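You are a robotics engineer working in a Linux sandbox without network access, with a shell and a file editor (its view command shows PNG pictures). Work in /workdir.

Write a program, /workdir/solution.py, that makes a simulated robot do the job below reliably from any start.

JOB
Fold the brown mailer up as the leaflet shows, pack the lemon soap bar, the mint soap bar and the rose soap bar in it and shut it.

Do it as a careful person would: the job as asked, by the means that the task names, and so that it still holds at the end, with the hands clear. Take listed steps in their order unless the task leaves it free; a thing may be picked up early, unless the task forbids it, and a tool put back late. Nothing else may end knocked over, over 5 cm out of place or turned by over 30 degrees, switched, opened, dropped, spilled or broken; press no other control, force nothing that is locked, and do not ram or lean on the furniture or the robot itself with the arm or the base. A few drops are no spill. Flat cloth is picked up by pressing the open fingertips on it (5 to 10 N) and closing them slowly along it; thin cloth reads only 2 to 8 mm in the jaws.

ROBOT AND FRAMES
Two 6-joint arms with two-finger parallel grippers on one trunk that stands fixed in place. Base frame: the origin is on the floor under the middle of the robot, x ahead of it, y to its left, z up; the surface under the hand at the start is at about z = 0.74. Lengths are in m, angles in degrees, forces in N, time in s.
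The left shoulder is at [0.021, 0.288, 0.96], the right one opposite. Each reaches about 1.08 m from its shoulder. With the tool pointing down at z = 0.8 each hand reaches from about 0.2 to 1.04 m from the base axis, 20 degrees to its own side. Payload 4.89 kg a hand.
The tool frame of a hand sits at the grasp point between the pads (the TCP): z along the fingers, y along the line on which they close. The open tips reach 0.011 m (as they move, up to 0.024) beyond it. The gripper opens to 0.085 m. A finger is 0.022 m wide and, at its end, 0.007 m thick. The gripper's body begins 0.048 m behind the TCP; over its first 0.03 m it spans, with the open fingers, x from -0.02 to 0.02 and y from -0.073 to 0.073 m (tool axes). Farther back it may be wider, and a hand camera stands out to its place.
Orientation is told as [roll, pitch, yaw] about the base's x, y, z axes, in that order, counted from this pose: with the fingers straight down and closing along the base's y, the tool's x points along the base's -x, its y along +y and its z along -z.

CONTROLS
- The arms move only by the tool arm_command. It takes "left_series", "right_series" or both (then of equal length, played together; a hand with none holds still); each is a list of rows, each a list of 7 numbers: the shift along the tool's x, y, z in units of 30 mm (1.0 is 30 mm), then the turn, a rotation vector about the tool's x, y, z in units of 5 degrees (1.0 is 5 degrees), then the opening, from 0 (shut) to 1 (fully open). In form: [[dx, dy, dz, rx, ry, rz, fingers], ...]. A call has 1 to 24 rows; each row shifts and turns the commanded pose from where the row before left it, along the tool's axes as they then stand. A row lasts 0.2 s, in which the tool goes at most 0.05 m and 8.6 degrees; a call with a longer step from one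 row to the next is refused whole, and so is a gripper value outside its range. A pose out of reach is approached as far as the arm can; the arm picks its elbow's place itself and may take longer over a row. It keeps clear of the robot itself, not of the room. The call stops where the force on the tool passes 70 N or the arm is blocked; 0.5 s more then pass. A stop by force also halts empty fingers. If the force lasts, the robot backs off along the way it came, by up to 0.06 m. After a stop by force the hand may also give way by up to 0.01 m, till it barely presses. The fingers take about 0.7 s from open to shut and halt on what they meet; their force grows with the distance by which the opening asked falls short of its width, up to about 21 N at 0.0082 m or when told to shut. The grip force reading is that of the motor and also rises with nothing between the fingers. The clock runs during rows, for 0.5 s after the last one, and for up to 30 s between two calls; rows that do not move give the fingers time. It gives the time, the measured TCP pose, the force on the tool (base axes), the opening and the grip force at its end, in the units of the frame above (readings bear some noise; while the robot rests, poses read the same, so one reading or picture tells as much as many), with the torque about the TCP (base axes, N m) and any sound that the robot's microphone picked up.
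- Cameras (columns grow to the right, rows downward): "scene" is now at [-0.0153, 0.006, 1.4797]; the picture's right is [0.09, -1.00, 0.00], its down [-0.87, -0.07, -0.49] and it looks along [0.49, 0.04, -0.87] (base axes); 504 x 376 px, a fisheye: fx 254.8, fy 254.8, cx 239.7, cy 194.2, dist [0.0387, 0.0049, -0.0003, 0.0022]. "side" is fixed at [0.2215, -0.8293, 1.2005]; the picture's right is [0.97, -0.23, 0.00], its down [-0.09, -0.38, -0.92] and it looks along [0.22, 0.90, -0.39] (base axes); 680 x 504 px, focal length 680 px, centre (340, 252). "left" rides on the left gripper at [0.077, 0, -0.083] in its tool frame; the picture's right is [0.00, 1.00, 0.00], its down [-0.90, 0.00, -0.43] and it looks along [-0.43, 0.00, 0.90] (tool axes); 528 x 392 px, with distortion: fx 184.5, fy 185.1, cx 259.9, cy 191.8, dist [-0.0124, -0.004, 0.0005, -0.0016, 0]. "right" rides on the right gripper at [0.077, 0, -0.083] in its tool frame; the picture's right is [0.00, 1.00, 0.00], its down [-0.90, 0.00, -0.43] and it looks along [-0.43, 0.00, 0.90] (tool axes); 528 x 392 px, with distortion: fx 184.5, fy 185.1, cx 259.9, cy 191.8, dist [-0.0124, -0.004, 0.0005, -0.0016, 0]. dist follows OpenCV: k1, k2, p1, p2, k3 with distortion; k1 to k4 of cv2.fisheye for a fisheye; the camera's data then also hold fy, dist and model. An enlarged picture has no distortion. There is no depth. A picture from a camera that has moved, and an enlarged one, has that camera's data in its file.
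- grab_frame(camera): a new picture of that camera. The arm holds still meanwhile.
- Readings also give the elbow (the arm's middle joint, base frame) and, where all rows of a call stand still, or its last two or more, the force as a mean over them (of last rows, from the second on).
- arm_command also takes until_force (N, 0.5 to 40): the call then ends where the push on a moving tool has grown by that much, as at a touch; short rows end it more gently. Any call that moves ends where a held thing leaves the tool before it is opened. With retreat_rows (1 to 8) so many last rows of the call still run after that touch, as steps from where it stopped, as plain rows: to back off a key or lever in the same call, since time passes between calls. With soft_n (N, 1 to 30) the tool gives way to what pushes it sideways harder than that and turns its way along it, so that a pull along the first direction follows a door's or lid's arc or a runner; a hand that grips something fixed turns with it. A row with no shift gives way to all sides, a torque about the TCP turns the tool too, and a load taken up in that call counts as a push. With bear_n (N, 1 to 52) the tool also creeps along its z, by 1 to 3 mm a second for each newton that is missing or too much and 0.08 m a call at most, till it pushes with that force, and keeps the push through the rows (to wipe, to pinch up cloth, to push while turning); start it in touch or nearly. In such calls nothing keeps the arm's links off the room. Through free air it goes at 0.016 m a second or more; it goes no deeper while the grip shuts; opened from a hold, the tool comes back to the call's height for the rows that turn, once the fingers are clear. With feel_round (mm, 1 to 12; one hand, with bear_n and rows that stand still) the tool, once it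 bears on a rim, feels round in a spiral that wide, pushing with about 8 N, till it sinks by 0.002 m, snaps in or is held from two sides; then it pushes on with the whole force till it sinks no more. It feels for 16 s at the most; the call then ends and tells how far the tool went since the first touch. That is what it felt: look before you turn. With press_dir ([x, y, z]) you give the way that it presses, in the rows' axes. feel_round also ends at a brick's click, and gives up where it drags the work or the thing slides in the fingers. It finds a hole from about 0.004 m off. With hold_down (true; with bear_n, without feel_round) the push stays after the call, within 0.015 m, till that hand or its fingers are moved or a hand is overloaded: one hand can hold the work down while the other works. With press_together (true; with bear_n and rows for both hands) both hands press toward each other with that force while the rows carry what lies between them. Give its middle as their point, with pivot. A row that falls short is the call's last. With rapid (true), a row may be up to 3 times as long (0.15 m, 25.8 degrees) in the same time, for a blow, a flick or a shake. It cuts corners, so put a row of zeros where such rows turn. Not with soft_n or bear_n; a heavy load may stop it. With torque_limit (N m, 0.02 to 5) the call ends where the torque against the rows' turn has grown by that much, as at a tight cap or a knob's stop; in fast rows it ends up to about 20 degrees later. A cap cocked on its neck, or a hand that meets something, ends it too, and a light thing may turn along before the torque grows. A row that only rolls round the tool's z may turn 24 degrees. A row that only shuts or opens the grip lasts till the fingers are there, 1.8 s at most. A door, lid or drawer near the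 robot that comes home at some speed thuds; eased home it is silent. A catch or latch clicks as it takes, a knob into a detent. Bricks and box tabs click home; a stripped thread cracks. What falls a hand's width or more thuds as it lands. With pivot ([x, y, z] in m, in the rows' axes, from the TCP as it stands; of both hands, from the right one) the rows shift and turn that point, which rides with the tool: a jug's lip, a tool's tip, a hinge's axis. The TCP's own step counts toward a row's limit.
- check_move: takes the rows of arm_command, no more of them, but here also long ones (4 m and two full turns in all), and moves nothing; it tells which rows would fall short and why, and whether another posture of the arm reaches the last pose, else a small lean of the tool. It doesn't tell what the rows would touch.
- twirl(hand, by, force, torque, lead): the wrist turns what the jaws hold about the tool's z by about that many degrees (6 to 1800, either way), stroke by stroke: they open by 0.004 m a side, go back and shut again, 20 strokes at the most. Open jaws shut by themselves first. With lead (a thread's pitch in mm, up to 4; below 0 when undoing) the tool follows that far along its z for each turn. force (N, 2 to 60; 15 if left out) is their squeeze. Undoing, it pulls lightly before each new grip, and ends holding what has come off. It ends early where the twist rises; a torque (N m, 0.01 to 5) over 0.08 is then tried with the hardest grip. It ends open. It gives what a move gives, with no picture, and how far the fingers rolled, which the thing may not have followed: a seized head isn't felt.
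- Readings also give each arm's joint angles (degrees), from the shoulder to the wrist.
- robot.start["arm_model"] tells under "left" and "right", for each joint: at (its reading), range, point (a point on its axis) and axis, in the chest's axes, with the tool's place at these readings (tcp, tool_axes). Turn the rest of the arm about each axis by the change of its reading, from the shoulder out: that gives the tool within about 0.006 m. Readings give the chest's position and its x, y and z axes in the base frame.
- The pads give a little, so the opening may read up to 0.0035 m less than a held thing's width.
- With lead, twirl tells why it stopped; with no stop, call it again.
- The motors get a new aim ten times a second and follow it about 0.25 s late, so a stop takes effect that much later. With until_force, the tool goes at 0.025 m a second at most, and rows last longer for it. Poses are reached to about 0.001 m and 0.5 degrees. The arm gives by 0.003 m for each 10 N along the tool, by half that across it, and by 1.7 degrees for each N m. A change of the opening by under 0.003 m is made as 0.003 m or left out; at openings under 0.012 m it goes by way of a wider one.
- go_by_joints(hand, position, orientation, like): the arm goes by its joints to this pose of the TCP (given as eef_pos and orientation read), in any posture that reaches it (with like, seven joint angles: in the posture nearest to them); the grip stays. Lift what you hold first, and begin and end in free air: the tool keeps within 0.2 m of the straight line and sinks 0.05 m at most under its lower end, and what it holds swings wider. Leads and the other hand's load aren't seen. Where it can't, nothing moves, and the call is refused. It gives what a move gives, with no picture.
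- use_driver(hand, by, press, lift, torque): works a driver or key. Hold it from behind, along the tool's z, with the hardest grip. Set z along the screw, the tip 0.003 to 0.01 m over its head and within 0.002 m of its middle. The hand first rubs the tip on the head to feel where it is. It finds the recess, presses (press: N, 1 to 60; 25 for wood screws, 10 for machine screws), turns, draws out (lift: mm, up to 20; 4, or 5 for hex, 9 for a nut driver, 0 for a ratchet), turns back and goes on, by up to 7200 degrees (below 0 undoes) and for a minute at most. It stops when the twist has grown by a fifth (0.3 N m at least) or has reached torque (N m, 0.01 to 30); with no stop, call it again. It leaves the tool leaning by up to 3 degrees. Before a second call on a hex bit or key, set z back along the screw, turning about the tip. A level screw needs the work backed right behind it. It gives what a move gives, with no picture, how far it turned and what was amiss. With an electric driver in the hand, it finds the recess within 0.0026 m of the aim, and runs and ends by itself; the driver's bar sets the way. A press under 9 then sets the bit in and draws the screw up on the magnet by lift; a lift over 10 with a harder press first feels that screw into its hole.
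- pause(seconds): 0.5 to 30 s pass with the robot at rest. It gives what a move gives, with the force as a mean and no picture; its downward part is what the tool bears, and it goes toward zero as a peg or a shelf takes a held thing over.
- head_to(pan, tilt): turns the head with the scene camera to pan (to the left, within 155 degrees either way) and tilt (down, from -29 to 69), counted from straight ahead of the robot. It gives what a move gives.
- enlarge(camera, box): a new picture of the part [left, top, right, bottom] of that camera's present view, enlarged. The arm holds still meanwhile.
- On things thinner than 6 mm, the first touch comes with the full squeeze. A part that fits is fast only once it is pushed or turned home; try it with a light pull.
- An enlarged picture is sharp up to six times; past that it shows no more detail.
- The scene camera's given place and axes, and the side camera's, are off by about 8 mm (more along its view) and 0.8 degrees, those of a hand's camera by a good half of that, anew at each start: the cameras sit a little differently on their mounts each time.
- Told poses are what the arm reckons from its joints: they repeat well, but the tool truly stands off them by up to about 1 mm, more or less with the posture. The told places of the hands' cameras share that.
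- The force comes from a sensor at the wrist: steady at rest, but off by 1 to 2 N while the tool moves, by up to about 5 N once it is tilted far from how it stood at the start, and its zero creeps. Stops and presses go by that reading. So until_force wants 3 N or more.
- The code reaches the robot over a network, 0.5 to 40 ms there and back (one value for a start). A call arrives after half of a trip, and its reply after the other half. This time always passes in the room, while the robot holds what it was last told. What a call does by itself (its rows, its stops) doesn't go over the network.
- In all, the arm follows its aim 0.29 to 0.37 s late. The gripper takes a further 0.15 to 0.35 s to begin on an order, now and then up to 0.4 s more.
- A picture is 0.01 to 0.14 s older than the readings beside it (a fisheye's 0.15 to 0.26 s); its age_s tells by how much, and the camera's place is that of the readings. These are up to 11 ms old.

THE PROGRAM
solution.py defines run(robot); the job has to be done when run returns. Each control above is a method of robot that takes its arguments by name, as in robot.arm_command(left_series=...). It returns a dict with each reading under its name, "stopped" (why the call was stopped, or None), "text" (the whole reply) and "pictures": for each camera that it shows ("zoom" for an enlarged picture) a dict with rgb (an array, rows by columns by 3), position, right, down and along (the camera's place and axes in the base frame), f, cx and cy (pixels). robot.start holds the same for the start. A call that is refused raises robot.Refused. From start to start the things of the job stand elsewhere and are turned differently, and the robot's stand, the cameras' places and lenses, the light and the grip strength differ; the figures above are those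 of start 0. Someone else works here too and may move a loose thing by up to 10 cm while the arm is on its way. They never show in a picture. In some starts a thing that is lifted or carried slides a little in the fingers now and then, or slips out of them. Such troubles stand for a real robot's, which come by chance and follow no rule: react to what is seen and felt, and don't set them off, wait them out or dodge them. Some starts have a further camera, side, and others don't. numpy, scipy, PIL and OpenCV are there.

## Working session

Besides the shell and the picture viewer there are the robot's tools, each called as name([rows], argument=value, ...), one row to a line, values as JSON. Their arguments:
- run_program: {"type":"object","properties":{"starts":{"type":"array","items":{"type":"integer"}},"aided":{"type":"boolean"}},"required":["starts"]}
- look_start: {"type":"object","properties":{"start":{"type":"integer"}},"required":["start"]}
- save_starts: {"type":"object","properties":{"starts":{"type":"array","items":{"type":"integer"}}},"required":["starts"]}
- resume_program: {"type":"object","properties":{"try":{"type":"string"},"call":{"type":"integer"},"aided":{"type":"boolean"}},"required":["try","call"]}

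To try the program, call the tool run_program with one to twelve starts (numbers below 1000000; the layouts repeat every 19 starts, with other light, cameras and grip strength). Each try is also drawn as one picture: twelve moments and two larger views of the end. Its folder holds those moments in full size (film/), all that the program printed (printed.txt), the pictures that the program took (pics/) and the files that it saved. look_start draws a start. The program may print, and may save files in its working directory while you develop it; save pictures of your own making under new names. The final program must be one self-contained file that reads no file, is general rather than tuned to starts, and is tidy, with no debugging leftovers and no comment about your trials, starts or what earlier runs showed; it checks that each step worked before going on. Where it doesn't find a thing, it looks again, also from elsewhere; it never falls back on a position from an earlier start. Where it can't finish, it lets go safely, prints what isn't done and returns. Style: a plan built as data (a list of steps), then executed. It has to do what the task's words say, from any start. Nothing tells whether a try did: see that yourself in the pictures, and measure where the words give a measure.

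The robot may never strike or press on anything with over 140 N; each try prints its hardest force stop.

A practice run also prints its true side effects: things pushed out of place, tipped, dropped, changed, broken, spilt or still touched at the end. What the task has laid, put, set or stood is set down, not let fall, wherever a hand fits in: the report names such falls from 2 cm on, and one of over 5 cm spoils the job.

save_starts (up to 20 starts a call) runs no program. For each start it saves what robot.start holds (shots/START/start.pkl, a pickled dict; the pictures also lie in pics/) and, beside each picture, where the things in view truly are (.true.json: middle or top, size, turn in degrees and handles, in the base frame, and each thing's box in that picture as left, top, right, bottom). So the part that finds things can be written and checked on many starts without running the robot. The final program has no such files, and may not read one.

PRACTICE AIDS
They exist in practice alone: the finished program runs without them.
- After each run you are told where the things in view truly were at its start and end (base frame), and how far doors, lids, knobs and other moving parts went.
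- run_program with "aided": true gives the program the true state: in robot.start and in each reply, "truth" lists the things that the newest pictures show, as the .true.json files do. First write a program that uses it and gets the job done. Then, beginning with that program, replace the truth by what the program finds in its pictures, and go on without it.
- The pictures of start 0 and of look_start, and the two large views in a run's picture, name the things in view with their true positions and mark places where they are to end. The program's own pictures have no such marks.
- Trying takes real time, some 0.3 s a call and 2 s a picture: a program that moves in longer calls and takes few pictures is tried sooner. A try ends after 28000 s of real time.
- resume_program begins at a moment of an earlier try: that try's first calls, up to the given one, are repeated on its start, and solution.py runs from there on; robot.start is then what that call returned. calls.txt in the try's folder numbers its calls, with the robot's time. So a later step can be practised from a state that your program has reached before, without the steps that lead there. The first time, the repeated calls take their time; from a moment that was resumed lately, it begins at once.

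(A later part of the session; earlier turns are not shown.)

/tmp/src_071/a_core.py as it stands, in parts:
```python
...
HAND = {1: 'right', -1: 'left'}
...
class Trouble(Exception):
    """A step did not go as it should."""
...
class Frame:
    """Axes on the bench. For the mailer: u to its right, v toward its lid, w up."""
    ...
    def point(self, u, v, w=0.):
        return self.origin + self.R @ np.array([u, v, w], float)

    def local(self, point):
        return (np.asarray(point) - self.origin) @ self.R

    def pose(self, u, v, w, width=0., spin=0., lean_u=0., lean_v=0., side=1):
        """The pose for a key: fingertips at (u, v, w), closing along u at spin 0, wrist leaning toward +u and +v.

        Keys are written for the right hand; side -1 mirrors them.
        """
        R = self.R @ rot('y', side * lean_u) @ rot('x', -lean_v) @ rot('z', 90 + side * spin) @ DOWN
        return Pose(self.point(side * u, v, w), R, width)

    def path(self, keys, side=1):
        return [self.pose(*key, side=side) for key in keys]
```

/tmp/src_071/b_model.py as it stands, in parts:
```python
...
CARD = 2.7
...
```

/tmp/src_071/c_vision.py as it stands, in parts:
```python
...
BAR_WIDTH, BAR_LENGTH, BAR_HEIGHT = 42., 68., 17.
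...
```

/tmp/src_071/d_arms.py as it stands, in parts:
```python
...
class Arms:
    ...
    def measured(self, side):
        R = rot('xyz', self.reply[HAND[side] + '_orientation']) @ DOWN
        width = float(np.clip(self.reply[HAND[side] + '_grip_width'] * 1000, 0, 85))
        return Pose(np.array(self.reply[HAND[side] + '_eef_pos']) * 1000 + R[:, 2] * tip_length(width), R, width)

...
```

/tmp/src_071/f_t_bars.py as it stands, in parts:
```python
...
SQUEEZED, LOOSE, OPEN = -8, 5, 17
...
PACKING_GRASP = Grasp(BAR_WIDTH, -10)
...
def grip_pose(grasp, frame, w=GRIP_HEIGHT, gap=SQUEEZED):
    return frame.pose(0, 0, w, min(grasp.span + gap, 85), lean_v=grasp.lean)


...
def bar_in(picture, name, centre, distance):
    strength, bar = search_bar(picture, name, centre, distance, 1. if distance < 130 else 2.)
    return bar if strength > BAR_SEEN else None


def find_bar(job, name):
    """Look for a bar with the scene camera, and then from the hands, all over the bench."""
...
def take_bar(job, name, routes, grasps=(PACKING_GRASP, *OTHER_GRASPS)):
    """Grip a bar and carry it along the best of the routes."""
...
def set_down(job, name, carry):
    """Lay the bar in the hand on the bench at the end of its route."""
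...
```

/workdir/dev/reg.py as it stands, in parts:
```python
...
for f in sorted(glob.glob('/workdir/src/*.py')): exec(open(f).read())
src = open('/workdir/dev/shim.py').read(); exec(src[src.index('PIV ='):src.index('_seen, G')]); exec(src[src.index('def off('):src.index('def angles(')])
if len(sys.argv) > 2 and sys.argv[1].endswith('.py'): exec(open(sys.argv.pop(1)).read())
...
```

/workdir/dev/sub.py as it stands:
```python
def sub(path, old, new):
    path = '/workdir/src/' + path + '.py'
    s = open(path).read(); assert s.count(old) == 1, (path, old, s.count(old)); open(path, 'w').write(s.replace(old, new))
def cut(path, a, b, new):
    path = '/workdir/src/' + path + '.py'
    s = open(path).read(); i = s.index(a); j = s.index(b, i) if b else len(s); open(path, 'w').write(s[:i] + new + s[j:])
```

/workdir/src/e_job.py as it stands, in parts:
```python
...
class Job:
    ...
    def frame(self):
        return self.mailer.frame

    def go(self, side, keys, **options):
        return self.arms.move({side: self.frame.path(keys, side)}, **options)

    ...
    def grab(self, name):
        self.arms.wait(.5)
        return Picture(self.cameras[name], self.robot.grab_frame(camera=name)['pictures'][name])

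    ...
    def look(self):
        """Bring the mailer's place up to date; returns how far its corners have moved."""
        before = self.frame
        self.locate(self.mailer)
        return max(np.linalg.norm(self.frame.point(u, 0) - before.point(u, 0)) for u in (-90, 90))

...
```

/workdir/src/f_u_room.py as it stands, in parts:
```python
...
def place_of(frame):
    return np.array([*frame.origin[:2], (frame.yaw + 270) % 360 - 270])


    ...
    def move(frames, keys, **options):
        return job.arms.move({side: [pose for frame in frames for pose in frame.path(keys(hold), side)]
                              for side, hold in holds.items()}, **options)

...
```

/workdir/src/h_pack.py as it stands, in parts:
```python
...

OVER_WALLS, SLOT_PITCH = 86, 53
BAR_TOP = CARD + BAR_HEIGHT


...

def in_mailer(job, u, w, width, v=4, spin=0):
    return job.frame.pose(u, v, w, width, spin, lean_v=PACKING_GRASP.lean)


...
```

```bash
cd /workdir; cat > /tmp/e.py <<'EOF'
import sys; sys.path.insert(0, '/workdir/dev')
from sub import *
sub('h_pack', "OVER_WALLS, SLOT_PITCH = 86, 53\nBAR_TOP = CARD + BAR_HEIGHT\n", "OVER_WALLS = 86\n")
cut('h_pack', 'def in_mailer(job', None, '''def in_mailer(job, u, w, width):
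    return job.frame.pose(u, 4, w, width, lean_v=PACKING_GRASP.lean)


def lies_inside(job, bar):
    return (abs(job.frame.local(bar.origin)[:2]) < (85, 50)).all()


def push_across(job, side, slot, start):
    """Push a bar from u = start to an outer place, which the open hand is too wide to reach."""
    behind_bar = np.clip(start * slot - 36, -40, 0)
    job.arms.move({side: [in_mailer(job, behind_bar * slot, 40, 0)] * 3
                   + [in_mailer(job, u * slot, 12.5, 0) for u in (*np.arange(behind_bar, 17, 8), 19, 22)]
                   + [in_mailer(job, 16 * slot, w, 0) for w in (14, 40)]})


def lay_in(job, name, slot):
    """Fetch a bar and set it down in the mailer; returns the side of the hand that did it."""
    routes, inside = partial(routes_to_mailer, job), partial(in_mailer, job)
    carry = take_bar(job, name, routes)
    if carry.grasp != PACKING_GRASP:
        set_down(job, name, carry)
        carry = take_bar(job, name, routes, [PACKING_GRASP])

    side, u, squeezed, loose = carry.side, 26 * slot, BAR_WIDTH + SQUEEZED, BAR_WIDTH + LOOSE
    job.look()
    job.arms.move({side: [inside(u, OVER_WALLS, squeezed)]}, carrying=True)
    job.arms.move({side: [inside(u, 8.5 if slot else 14, squeezed)]}, guard=5, carrying=True)
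    w = job.frame.local(job.arms.measured(side).tip)[2]
    # There is room under the lid for a bar that has to lie on another one.
    if w > 2 * BAR_HEIGHT:
        beside = Frame(*job.frame.point(195 * side, -25), job.frame.yaw)
        job.arms.move({side: [inside(u, 100, squeezed), grip_pose(PACKING_GRASP, beside, 100)]}, carrying=True)
        set_down(job, name, carry._replace(stops=[(beside, 100)]))
        raise Trouble(f'the {name} bar does not go down into the mailer')
    job.arms.move({side: [inside(u, w, loose)] * 4 + [inside(u, w + 25, loose), inside(10 * slot, w + 28, 25)]})
    if slot and w < BAR_HEIGHT:
        push_across(job, side, slot, u)
    return side


def pack_bar(job, name, slot):
    """Lay a bar in the left (-1), middle (0) or right (1) third of the mailer, unless it has slipped in already."""
    if name not in job.bars:
        find_bar(job, name)
    if lies_inside(job, job.bars[name]):
        side, u = slot or 1, job.frame.local(job.bars[name].origin)[0]
        if 0 < u * slot < 48:
            job.arms.move({side: [in_mailer(job, 0, 110, 0)]})
            push_across(job, side, slot, u)
    else:
        side = lay_in(job, name, slot)
    job.arms.move({side: [in_mailer(job, 10 * side, 110, 30)]})
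    bar = bar_in(job.grab(HAND[side]), name, job.frame.point(0, 0, CARD + BAR_HEIGHT), 80)
    job.go(side, [(200, -30, 200, 0)])
    if not bar or not lies_inside(job, bar):
        raise Trouble(f'the {name} bar is not seen in the mailer')
''')
EOF
python3 /tmp/e.py
cat > /tmp/x.py <<'EOF'
DROP = dict(lemon=(-24, 6, 8), mint=(40, -6, -15), rose=(8, 4, 5))
_lay = lay_in
def lay_in(job, name, slot):
    if name == 'rose': return _lay(job, name, slot)
    carry = take_bar(job, name, partial(routes_to_mailer, job)); side = carry.side
    u, v, spin = DROP[name]
    job.arms.move({side: [job.frame.pose(u, v, 86, 34, spin, 0, -10)]})
    job.arms.move({side: [job.frame.pose(u, v, 86, 70, spin, 0, -10)] * 3})
    raise Trouble('dropped')
def before(job):
    job.workplace = place_of(job.frame) + [30, 20, 8]
_aw = awkwardness
def awkwardness(job, p): return 1e5 * (np.abs((p - job.workplace) * [1, 1, 3]).max() > 7)
EOF
dev/build resume=runs/071_start92/s12.pkl extra=/tmp/x.py last=15
```

```text
resume at call 221
```

resume_program(try="071_start92", call=221, aided=true)

```text
start 92: the program ran to its end; ended at 698 s after 114 calls; force stops 0; side effects: parcel lemon was dropped, not set down; parcel mint was dropped, not set down; lemon soap bar was let fall 8 cm into its place; mint soap bar was let fall 8 cm into its place; picture: runs/077_start92/film.png
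truly, at the start (base frame, m): brown mailer middle [0.382, 0.053, 0.741], turned -71.0 degrees; lemon soap bar middle [0.503, 0.303, 0.748], turned 19.0 degrees; brown mailer inside top [0.386, 0.054, 0.743], turned -71.0 degrees; mint soap bar middle [0.646, -0.25, 0.748], turned -146.0 degrees; rose soap bar middle [0.65, -0.137, 0.748], turned 114.0 degrees; blue button middle [0.57, 0.38, 0.747], turned -90.0 degrees; red ringed valve middle [0.5, 0.38, 0.774], turned -90.0 degrees; brown mailer left lid wing middle [0.503, 0.206, 0.741], turned to 0.0 degrees (shut 90.0, open 0.0); brown mailer tuck flap middle [0.611, 0.132, 0.741], turned to -0.0 degrees (shut 90.0, open 0.0); red button middle [0.57, 0.438, 0.747], turned -90.0 degrees; blue ringed valve middle [0.5, 0.438, 0.774], turned -90.0 degrees; filter housing middle [0.525, -0.353, 0.789], turned -90.0 degrees; brown mailer lid middle [0.538, 0.106, 0.741], turned to -0.0 degrees (shut 90.0, open 0.0); brown mailer right inner wall middle [0.445, -0.13, 0.741], turned to -0.0 degrees (shut 90.0, open 0.0); filter housing middle [0.615, -0.353, 0.789], turned -90.0 degrees; brown mailer left back ear middle [0.422, 0.186, 0.741], turned to 0.0 degrees (shut 90.0, open 0.0)
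truly, at the end (base frame, m): brown mailer middle [0.438, 0.068, 0.741], turned -72.0 degrees; lemon soap bar middle [0.426, 0.122, 0.751], turned -72.0 degrees; brown mailer inside top [0.442, 0.069, 0.743], turned -72.0 degrees; mint soap bar middle [0.448, 0.013, 0.751], turned -87.0 degrees; rose soap bar middle [0.442, 0.07, 0.751], turned 108.0 degrees; filter housing middle [0.435, -0.353, 0.789], turned -90.0 degrees; brown mailer left lid wing middle [0.455, 0.184, 0.854], turned to 0.3 degrees (shut 90.0, open 0.0); filter housing middle [0.525, -0.353, 0.789], turned -90.0 degrees; carbon cartridge middle [0.45, -0.435, 0.783], turned -90.0 degrees; red ringed valve middle [0.5, 0.38, 0.774], turned -90.0 degrees; brown mailer left wall top middle [0.41, 0.153, 0.805], turned to 87.0 degrees (shut 90.0, open 0.0); spout ring middle [0.417, 0.405, 0.746], turned -90.0 degrees; brown mailer tuck flap middle [0.489, 0.084, 0.932], turned to -1.1 degrees (shut 90.0, open 0.0); mineral cartridge middle [0.53, -0.435, 0.783], turned -90.0 degrees; blue ringed valve middle [0.5, 0.438, 0.774], turned -90.0 degrees; brown mailer left outer wall middle [0.409, 0.156, 0.773], turned to 89.6 degrees (shut 90.0, open 0.0)
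truly, parts that move: brown mailer left lid wing turns from 90 (shut) to 0 (open) degrees: 0 at the start, 0 to 0.3 on the way, 0.3 at the end; brown mailer tuck flap turns from 90 (shut) to 0 (open) degrees: -0 at the start, -1.1 to -0 on the way, -1.1 at the end; brown mailer lid turns from 90 (shut) to 0 (open) degrees: -0 at the start, -0 to 0.4 on the way, 0.3 at the end; brown mailer right inner wall turns from 90 (shut) to 0 (open) degrees: -0 at the start, -0 to 93.3 on the way, 93.3 at the end; brown mailer left back ear turns from 90 (shut) to 0 (open) degrees: 0 at the start, 0 to 89.5 on the way, 89.4 at the end; brown mailer left wall top turns from 90 (shut) to 0 (open) degrees: 87.2 at the start, 87 to 87.2 on the way, 87 at the end; brown mailer right wall top turns from 90 (shut) to 0 (open) degrees: 86.8 at the start, 86.1 to 86.8 on the way, 86.1 at the end; brown mailer right front ear turns from 90 (shut) to 0 (open) degrees: 89.4 at the start, 89.4 to 90.1 on the way, 89.5 at the end
Trouble while trying to pack the lemon soap bar: dropped
Trouble while trying to pack the mint soap bar: dropped
Trouble while trying to pack the rose soap bar: the rose bar is not seen in the mailer
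Trouble while trying to pack the rose soap bar: stopped in row 5 (right hand): the held thing left the tool
```

```bash
cd /workdir; cat runs/077_start92/log.txt | grep -v "carry\|^  bar" | cut -c1-170
```

```text
== 12 pack the lemon soap bar (call 223, 482 s)
 224 r 103.2,-27.1,86.7 F 0,0,1 l -101.1,-24.1,89.0 F -0,-1,-0 | LBE=89 LFE=89 LIW=92 LOW=90 LWT=87 M-0.4,0.9/-0.2 RFE=89 RIW=92 ROW=90 RWT=87 lemo(-227,137,8/-82) mint(3
 225 r 98.5,-26.2,73.6 F 0,0,0 l -96.4,-24.1,75.6 F -0,-1,0 | 
 226 r 98.3,-26.1,63.9 F 0,-2,13 l -96.0,-24.2,64.7 F -1,-1,8 | RBE=90
 227 r 87.7,15.9,64.9 F 1,-6,15 l -105.2,-5.8,63.6 F -1,-0,6 | M-8.5,26.9/6.9
 229 r 366.4,-128.7,209.1 F -0,0,0 l -245.0,59.6,211.3 F -0,-2,0 | M2.0,2.7/0.9
  fit 230 share 0.90 at [438.1  67.3 -71.6] err [ 0.3 -0.2 -0.4] l2 tf-3 rlw-0 llw-0 0.1s
 231 l -190.2,137.0,80.7 F -1,-1,0 w59.6 | M-0.0,-0.2/-0.4
 234 l -195.5,135.4,53.9 F 0,-0,0 w59.6 | 
 235 l -203.4,134.6,9.2 F -0,-1,1 w59.6 | 
 236 l -203.7,134.7,10.2 F -0,-1,-1 w42.1 | lemo(-202,135,11/90)
 237 l -164.9,-15.2,88.8 F -0,-0,-1 w42.1 | BW=90 FW=90 lemo(-165,-16,90/1)
 238 l -24.0,5.3,88.9 F -1,-0,-1 w42.1 | lemo(-23,5,90/9/t2)
 239 l -23.5,6.3,88.2 F -0,-0,0 w69.9 | lemo(-23,5,11/5)
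!! Trouble while trying to pack the lemon soap bar: dropped
  fit 245 share 0.87 at [438.3  67.7 -71.6] err [ 0.5 -0.5 -0.4] l2 tf-3 rlw-0 llw-0 0.1s
 248 l 0.2,3.6,112.4 F 0,1,0 | M0.3,-0.4/0.3
 249 l -15.9,3.8,42.2 F -0,-1,0 | lemo(-48,5,11/5)
 253 l -199.6,-30.2,201.6 F 0,-1,0 | M0.2,-0.6/-0.4
== 13 pack the mint soap bar (call 254, 543 s)
 255 r 355.5,94.3,79.2 F 1,-0,0 w59.6 | 
 258 r 361.0,95.7,52.7 F 1,-0,0 w59.6 | 
 259 r 368.2,98.6,8.6 F -0,-0,0 w59.6 | 
 260 r 367.9,97.9,9.2 F 0,-0,-0 w42.1 | mint(366,98,12/-72)
 261 r 165.0,-14.8,86.5 F 1,-0,-0 w42.1 | M0.3,-0.4/0.3 mint(165,-16,89/-0)
 262 r 40.3,-6.3,86.1 F 1,0,-0 w42.1 | mint(39,-8,89/-14/t3)
 263 r 40.3,-5.3,84.9 F 1,0,0 w69.9 | mint(38,-7,11/-15)
!! Trouble while trying to pack the mint soap bar: dropped
 267 r 40.8,-17.8,259.1 F 1,-0,-0 w84.9 | M-0.0,0.4/-0.2
  fit 269 share 0.88 at [438.5  67.8 -71.6] err [-0.2 -0.6 -0.4] l2 tf-3 rlw-0 llw-0 0.1s
 273 r 17.7,5.3,39.2 F 0,-0,0 | mint(54,-8,11/-17)
 278 r 362.8,-140.3,209.5 F 0,0,0 l -245.3,62.2,212.2 F 1,-0,0 | M-0.2,-0.6/-0.4
== 14 pack the rose soap bar (call 278, 589 s)
 279 r 261.1,125.4,79.3 F 0,-0,1 w59.6 | 
 282 r 264.5,128.7,53.1 F 0,-0,1 w59.6 | 
 283 r 264.1,137.1,8.8 F 0,-0,1 w59.6 | 
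 284 r 264.2,135.8,9.5 F 1,-0,-0 w42.1 | 
 285 r 166.3,-14.2,86.5 F 1,-0,-1 w42.1 | M0.2,-0.2/0.2 rose(166,-15,85/1)
  fit 286 share 0.84 at [438.4  67.8 -71.5] err [ 0.2 -0.1  0.1] l2 tf-3 rlw-0 llw-0 0.1s
 287 r 0.9,4.4,85.9 F 1,0,-0 w42.1 | rose(1,3,84/1)
   (288 stopped in row 2 (right hand): the force on the tool changed by as much as )
 288 r 1.2,5.1,15.7 F -0,-0,1 w42.1 | rose(1,4,14/1)
 289 r 0.2,3.5,45.2 F 0,-0,-1 w42.1 | lemo(-53,6,11/1) rose(-0,4,41/1)
 290 r 10.3,3.4,111.2 F 1,-0,-1 w42.1 | rose(10,3,107/1)
 293 r 200.0,-31.0,202.9 F -0,0,-0 w42.1 | M0.1,0.2/-0.5 rose(199,-31,199/-0/t10)
!! Trouble while trying to pack the rose soap bar: the rose bar is not seen in the mailer
   (296 stopped in row 16 (right hand): the force on the tool changed by as much as)
 296 r 200.1,-30.3,18.5 F 0,0,1 w42.1 | M0.2,-0.1/0.1 rose(199,-31,14/-0/t10)
 297 r 200.1,-30.5,88.8 F 0,-0,-0 w62.1 | rose(200,-31,8/1)
 299 l -245.3,62.1,282.5 F -0,-1,-0 | M0.1,0.2/-0.5
  fit 302 share 0.86 at [438.4  67.6 -71.5] err [-0.4 -0.4 -0.5] l2 tf-3 rlw-0 llw-0 0.1s
 305 r 198.3,-42.9,78.5 F 1,-0,1 w59.6 | M0.0,-0.0/0.2
 308 r 201.9,-39.5,52.3 F 1,-0,0 w59.6 | 
 309 r 201.5,-31.9,7.8 F 1,-1,1 w59.6 | 
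 310 r 201.5,-31.5,8.4 F 0,-0,0 w42.1 | rose(201,-32,12/-0)
   (311 stopped in row 5 (right hand): the held thing left the tool; the commanded )
!! Trouble while trying to pack the rose soap bar: stopped in row 5 (right hand): the held thing left the tool
 312 l -245.5,61.5,280.4 F -1,-1,-1 | rose(165,-17,8/6)
 315 r 164.7,-27.5,260.8 F 1,0,0 w54.1 | M-0.1,0.3/-0.5
  fit 317 share 0.85 at [438.4  67.6 -71.5] err [-0.5 -0.2 -0.5] l2 tf-3 rlw-0 llw-0 0.1s
 320 r 165.5,-29.0,79.8 F 1,-0,1 w59.6 | M0.1,-0.1/0.2
 323 r 166.8,-25.8,52.8 F 1,0,1 w59.6 | 
 324 r 165.5,-17.6,8.6 F 0,-0,1 w59.6 | 
 325 r 166.1,-18.0,9.7 F 1,-0,-0 w42.1 | rose(165,-19,11/6)
 326 r 165.2,-14.7,87.3 F 0,0,-0 w42.1 | rose(164,-15,88/1)
  fit 327 share 0.86 at [438.4  67.6 -71.5] err [ 0.1 -0.1  0.2] l2 tf-3 rlw-0 llw-0 0.1s
 328 r -0.7,4.0,87.6 F 1,-0,-0 w42.1 | rose(-1,4,89/1)
 329 r -0.5,4.7,15.9 F 0,-0,0 w42.1 | rose(-1,4,17/1)
 330 r -0.4,4.4,44.2 F 1,-0,0 w24.8 | rose(-1,4,11/-0)
 334 r 199.9,-29.4,200.7 F 0,-0,-0 | M-0.0,0.2/-0.5
ALL BW=90 FW=90 LBE=89 LFE=89 LIW=92 LOW=90 LWT=87 RBE=90 RFE=89 RIW=92 ROW=90 RWT=87
END 698.1
```

```bash
cd /workdir && ls src dev && wc -l src/* && cat src/h_pack*
```

```text
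dev:
a_core.py
b_dbg.py
build
c_walls.py
cam.py
d_ears.py
drift.py
e_side.py
ear.py
ear2.py
ear3.py
f_pack.py
fake.py
g_shut.py
geo.py
ik.py
kin.py
l
lay.py
m
mk
mont.py
old
opt.py
ov.py
pk.py
reg.py
s
shim.py
sub.py
t.py
t2.py
t3.py
t4.py
t5.py
t6.py
t7.py
t8.py
top.py
v1.py
vt.py
x.py
x1.py
x2.py
x3.py
x4.py
x5.py
x6.py

src:
a_core.py
b_model.py
c_vision.py
d_arms.py
e_job.py
f_a_survey.py
f_t_bars.py
f_u_room.py
g_fold.py
h_pack.py
i_shut.py
j_plan.py
   73 src/a_core.py
   94 src/b_model.py
  228 src/c_vision.py
   88 src/d_arms.py
  132 src/e_job.py
   97 src/f_a_survey.py
  136 src/f_t_bars.py
  161 src/f_u_room.py
  218 src/g_fold.py
   80 src/h_pack.py
   85 src/i_shut.py
   71 src/j_plan.py
 1463 total


# ---------------------------------------------------------------- packing

OVER_WALLS = 86


def routes_to_mailer(job, side, grasp, start):
    """Ways round the standing lid to the mailer's side."""
    def at(u, v, yaw):
        return Frame(*job.frame.point(side * u, v), yaw)

    u, v, _ = job.frame.local(start.origin)
    square = place_of(job.frame)[2]
    for lane, w, yaw in grid_of([abs(u), 180, 220, 260], [36, OVER_WALLS, SAFE_HEIGHT], [start.yaw, square, square - 80, square + 80]):
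        if max(abs(yaw - start.yaw), abs(yaw - square)) < 140:
            stops = [(start, w), (at(lane, v, yaw), w), (at(np.clip(lane, 180, 260), min(v, -25), yaw), w)]
            if grasp == PACKING_GRASP:
                yield stops + [(at(165, -15, square), max(w, OVER_WALLS))]
            else:
                yield stops + [(at(195, -25, yaw), w), (at(195, -25, yaw), 25)]


def in_mailer(job, u, w, width):
    return job.frame.pose(u, 4, w, width, lean_v=PACKING_GRASP.lean)


def lies_inside(job, bar):
    return (abs(job.frame.local(bar.origin)[:2]) < (85, 50)).all()


def push_across(job, side, slot, start):
    """Push a bar from u = start to an outer place, which the open hand is too wide to reach."""
    behind_bar = np.clip(start * slot - 36, -40, 0)
    job.arms.move({side: [in_mailer(job, behind_bar * slot, 40, 0)] * 3
                   + [in_mailer(job, u * slot, 12.5, 0) for u in (*np.arange(behind_bar, 17, 8), 19, 22)]
                   + [in_mailer(job, 16 * slot, w, 0) for w in (14, 40)]})


def lay_in(job, name, slot):
    """Fetch a bar and set it down in the mailer; returns the side of the hand that did it."""
    routes, inside = partial(routes_to_mailer, job), partial(in_mailer, job)
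    carry = take_bar(job, name, routes)
    if carry.grasp != PACKING_GRASP:
        set_down(job, name, carry)
        carry = take_bar(job, name, routes, [PACKING_GRASP])

    side, u, squeezed, loose = carry.side, 26 * slot, BAR_WIDTH + SQUEEZED, BAR_WIDTH + LOOSE
    job.look()
    job.arms.move({side: [inside(u, OVER_WALLS, squeezed)]}, carrying=True)
    job.arms.move({side: [inside(u, 8.5 if slot else 14, squeezed)]}, guard=5, carrying=True)
    w = job.frame.local(job.arms.measured(side).tip)[2]
    # There is room under the lid for a bar that has to lie on another one.
    if w > 2 * BAR_HEIGHT:
        beside = Frame(*job.frame.point(195 * side, -25), job.frame.yaw)
        job.arms.move({side: [inside(u, 100, squeezed), grip_pose(PACKING_GRASP, beside, 100)]}, carrying=True)
        set_down(job, name, carry._replace(stops=[(beside, 100)]))
        raise Trouble(f'the {name} bar does not go down into the mailer')
    job.arms.move({side: [inside(u, w, loose)] * 4 + [inside(u, w + 25, loose), inside(10 * slot, w + 28, 25)]})
    if slot and w < BAR_HEIGHT:
        push_across(job, side, slot, u)
    return side


def pack_bar(job, name, slot):
    """Lay a bar in the left (-1), middle (0) or right (1) third of the mailer, unless it has slipped in already."""
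    if name not in job.bars:
        find_bar(job, name)
    if lies_inside(job, job.bars[name]):
        side, u = slot or 1, job.frame.local(job.bars[name].origin)[0]
        if 0 < u * slot < 48:
            job.arms.move({side: [in_mailer(job, 0, 110, 0)]})
            push_across(job, side, slot, u)
    else:
        side = lay_in(job, name, slot)
    job.arms.move({side: [in_mailer(job, 10 * side, 110, 30)]})
    bar = bar_in(job.grab(HAND[side]), name, job.frame.point(0, 0, CARD + BAR_HEIGHT), 80)
    job.go(side, [(200, -30, 200, 0)])
    if not bar or not lies_inside(job, bar):
        raise Trouble(f'the {name} bar is not seen in the mailer')
```

```bash
cd /workdir && cat src/a_core* src/b_model* src/d_arms*
```

```text
"""Fold a card mailer from its flat blank, pack three soap bars in it and shut it.

Lengths are in mm, angles in degrees and forces in N. `side` is +1 for the right and -1 for the left.
"""
import re
from collections import namedtuple
from contextlib import suppress
from functools import cached_property, partial

import cv2
import numpy as np
from scipy.spatial.transform import Rotation

HAND = {1: 'right', -1: 'left'}
DOWN = np.diag([-1., 1., -1.])
ATTEMPTS = 4

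Pose = namedtuple('Pose', 'tip R width')


class Trouble(Exception):
    """A step did not go as it should."""


def rot(axes, degrees):
    return Rotation.from_euler(axes, degrees, degrees=True).as_matrix()


def cos_sin(degrees):
    return np.array([np.cos(np.radians(degrees)), np.sin(np.radians(degrees))])


def tip_length(width):
    """How far the fingertips reach beyond the TCP at this opening."""
    return np.sqrt(57.15 ** 2 - (width / 2 - 5.4) ** 2) - 32.9


def tcp_of(pose):
    return pose.tip - pose.R[:, 2] * tip_length(pose.width)


def backed(pose, distance):
    return pose._replace(tip=pose.tip - distance * pose.R[:, 2])


def at_height(pose, z):
    return pose._replace(tip=np.append(pose.tip[:2], z))


class Frame:
    """Axes on the bench. For the mailer: u to its right, v toward its lid, w up."""

    def __init__(self, x, y, z, yaw):
        self.origin = np.array([x, y, z], float)
        self.yaw = yaw
        self.R = rot('z', yaw)

    def point(self, u, v, w=0.):
        return self.origin + self.R @ np.array([u, v, w], float)

    def local(self, point):
        return (np.asarray(point) - self.origin) @ self.R

    def pose(self, u, v, w, width=0., spin=0., lean_u=0., lean_v=0., side=1):
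        """The pose for a key: fingertips at (u, v, w), closing along u at spin 0, wrist leaning toward +u and +v.

        Keys are written for the right hand; side -1 mirrors them.
        """
        R = self.R @ rot('y', side * lean_u) @ rot('x', -lean_v) @ rot('z', 90 + side * spin) @ DOWN
        return Pose(self.point(side * u, v, w), R, width)

    def path(self, keys, side=1):
        return [self.pose(*key, side=side) for key in keys]


# ---------------------------------------------------------------- the mailer's shape

CARD = 2.7
FRONT, BACK, LID, FLAP = 'front wall', 'back wall', 'lid', 'tuck flap'

Panel = namedtuple('Panel', 'parent hinge away outline')


def part(side, name):
    return f'{HAND[side]} {name}'


def mirrored(half):
    return half + [(-u, v) for u, v in reversed(half)]


def blank_panels():
    """The panels of the flat blank, parents first. `away` points from the hinge into the panel."""
    panels = {
        'base': Panel(None, (0, 0), (0, 1), mirrored([(93, -51.7), (93, 51.7)])),
        FRONT: Panel('base', (0, -51.7), (0, -1), mirrored([(91.5, -51.7), (91.5, -114.8)])),
        BACK: Panel('base', (0, 51.7), (0, 1), mirrored([(91.5, 51.7), (91.5, 114.5)])),
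        LID: Panel(BACK, (0, 114.5), (0, 1), mirrored([(83.5, 114.5), (83.5, 214.2)])),
        FLAP: Panel(LID, (0, 214.2), (0, 1), mirrored([(78.5, 214.2), (78.5, 253), (71.5, 266.5), (59, 272.5)])),
    }
    ear = [(90, 55), (138.7, 55), (138.7, 97), (112.5, 112), (90, 112.5)]
    wing = [(82.3, 116.1), (92.7, 118.5), (108.7, 127.3), (124.7, 142.6), (137.1, 160.5), (137.1, 189.3), (82.3, 209.5)]
    for side in HAND:
        for name, parent, outline in (
                ('front ear', FRONT, [(u, -v) for u, v in ear]),
                ('back ear', BACK, ear),
                ('lid wing', LID, wing),
                ('outer wall', 'base', [(93, -53.5), (156.3, -53.5), (156.3, 53.5), (93, 53.5)]),
                ('wall top', part(side, 'outer wall'), [(156.3, -50), (163.1, -50), (163.1, 50), (156.3, 50)]),
                ('inner wall', part(side, 'wall top'), [(163.1, -49), (225.6, -46.5), (225.6, 46.5), (163.1, 49)])):
            outline = [(side * u, v) for u, v in outline]
            panels[part(side, name)] = Panel(parent, (outline[0][0], 0), (side, 0), outline)
    return panels


def rim_samples(outline, spacing=5.):
    """Points along an outline at mid-thickness, and the outline's direction at each."""
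    corners = np.c_[outline, np.full(len(outline), CARD / 2)]
    points, directions = [], []
    for a, b in zip(corners, np.roll(corners, -1, axis=0)):
        length = np.linalg.norm(b - a)
        count = max(1, round(length / spacing))
        points += [a + (b - a) * (i + .5) / count for i in range(count)]
        directions += [(b - a) / length] * count
    return corners, np.array(points), np.array(directions)


PANELS = blank_panels()
RIMS = {name: rim_samples(panel.outline) for name, panel in PANELS.items()}


class Mailer:
    """The mailer at one place with its creases at given angles (degrees; 0 is flat)."""

    def __init__(self, frame, angles=()):
        self.frame = frame
        self.angles = {**dict.fromkeys(PANELS, 0.), **dict(angles)}

    def folded(self, angles):
        return Mailer(self.frame, {**self.angles, **angles})

    def moved(self, frame):
        return Mailer(frame, self.angles)

    @cached_property
    def placings(self):
        placings = {None: (self.frame.R, self.frame.origin)}
        for name, panel in PANELS.items():
            R, shift = placings[panel.parent]
            hinge = np.array([*panel.hinge, CARD / 2])
            bend = cv2.Rodrigues(np.radians(self.angles[name]) * np.array([panel.away[1], -panel.away[0], 0.]))[0]
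            placings[name] = R @ bend, shift + R @ (hinge - bend @ hinge)
        del placings[None]
        return placings

    @cached_property
    def slabs(self):
        """For each panel, the corners of both its faces."""
        return [np.vstack([RIMS[name][0] @ R.T + shift + R[:, 2] * face for face in (-CARD / 2, CARD / 2)])
                for name, (R, shift) in self.placings.items()]

    @cached_property
    def rim(self):
        """Points on all panels' edges, the edge's direction there and the panel's normal."""
        rows = [(RIMS[name][1] @ R.T + shift, RIMS[name][2] @ R.T, np.tile(R[:, 2], (len(RIMS[name][1]), 1)))
                for name, (R, shift) in self.placings.items()]
        return [np.vstack(column) for column in zip(*rows)]


# ---------------------------------------------------------------- the arms

MAX_ROWS = 24


def between(a, b, count):
    """Poses at equal steps from a (left out) to b."""
    turn = Rotation.from_matrix(a.R.T @ b.R).as_rotvec()
    return [Pose(a.tip + (b.tip - a.tip) * t, a.R @ Rotation.from_rotvec(turn * t).as_matrix(), a.width + (b.width - a.width) * t)
            for t in np.arange(1, count + 1) / count]


def turn_between(a, b):
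    return np.degrees(Rotation.from_matrix(a.R.T @ b.R).magnitude())


def track_along(start, way, step):
    """One pose for each row of a move along a way, at most `step` apart."""
    track = []
    for a, b in zip([start] + way, way):
        rows = max(np.linalg.norm(b.tip - a.tip) / step, turn_between(a, b) / min(8, 3 + step / 4), abs(b.width - a.width) / 22, 1)
        track += between(a, b, int(np.ceil(rows - 1e-6)))
    return track


class Arms:
    def __init__(self, robot):
        self.robot, self.reply = robot, robot.start
        self.aim = {side: self.measured(side) for side in HAND}
        self.clicks = 0

    def measured(self, side):
        R = rot('xyz', self.reply[HAND[side] + '_orientation']) @ DOWN
        width = float(np.clip(self.reply[HAND[side] + '_grip_width'] * 1000, 0, 85))
        return Pose(np.array(self.reply[HAND[side] + '_eef_pos']) * 1000 + R[:, 2] * tip_length(width), R, width)

    def force(self, side):
        return np.array(self.reply[HAND[side] + '_force'])

    def wait(self, seconds):
        self.reply = self.robot.pause(seconds=seconds)

    def play(self, tracks, guard):
        """Send one call's rows. The fingers get their orders a row early, as they start later than the arm."""
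        arguments, aim = {'until_force': guard} if guard else {}, dict(self.aim)
        for side, track in tracks.items():
            rows = arguments[HAND[side] + '_series'] = []
            for pose, following in zip(track[:MAX_ROWS], track[1:] + track[-1:]):
                shift = aim[side].R.T @ (tcp_of(pose) - tcp_of(aim[side])) / 30
                turn = Rotation.from_matrix(aim[side].R.T @ pose.R).as_rotvec(degrees=True) / 5
                rows.append([*map(float, shift), *map(float, turn), float(np.clip(following.width / 85, 0, 1))])
                aim[side] = pose
        self.reply, self.aim = self.robot.arm_command(**arguments), aim
        self.clicks += bool(re.search(r'heard:.*click', self.reply['text']))

    def move(self, ways, step=36., guard=None, carrying=False):
        """Move the hands along {side: poses}. With a guard (N) a touch ends the move; returns whether one did."""
        tracks = {side: track_along(self.aim[side], way, step) for side, way in ways.items()}
        for _ in range(40):
            length = max(map(len, tracks.values()))
            tracks = {side: track + track[-1:] * (length - len(track)) for side, track in tracks.items()}
            self.play(tracks, guard)
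            stopped = self.reply['stopped']
            if stopped:
                wanted, self.aim = self.aim, {side: self.measured(side) for side in HAND}
                if 'left the tool' not in stopped and guard:
                    # A stop also takes the push off a hand that holds the card down.
                    for side in HAND.keys() - ways.keys():
                        if np.linalg.norm(wanted[side].tip - self.aim[side].tip) > 3:
                            self.move({side: [wanted[side]]}, step=4)
                    return True
                if 'left the tool' not in stopped or carrying:
                    raise Trouble(stopped.split(';')[0])
                # Card that slides out from between the fingers stops a call too; go on from there.
                row = re.search(r'row (\d+)', stopped)
                done = min(int(row.group(1)) if row else MAX_ROWS, length) - 1
                tracks = {side: track_along(self.aim[side], tracks[side][done:] if side in tracks else [wanted[side]], step)
                          for side in HAND}
            elif 'out of reach' in self.reply['text']:
                self.aim.update({side: self.measured(side) for side in tracks})
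                raise Trouble('a pose is out of reach')
            elif length <= MAX_ROWS:
                return False
            else:
                tracks = {side: track[MAX_ROWS:] for side, track in tracks.items()}
        raise Trouble('the hands keep being stopped')
```

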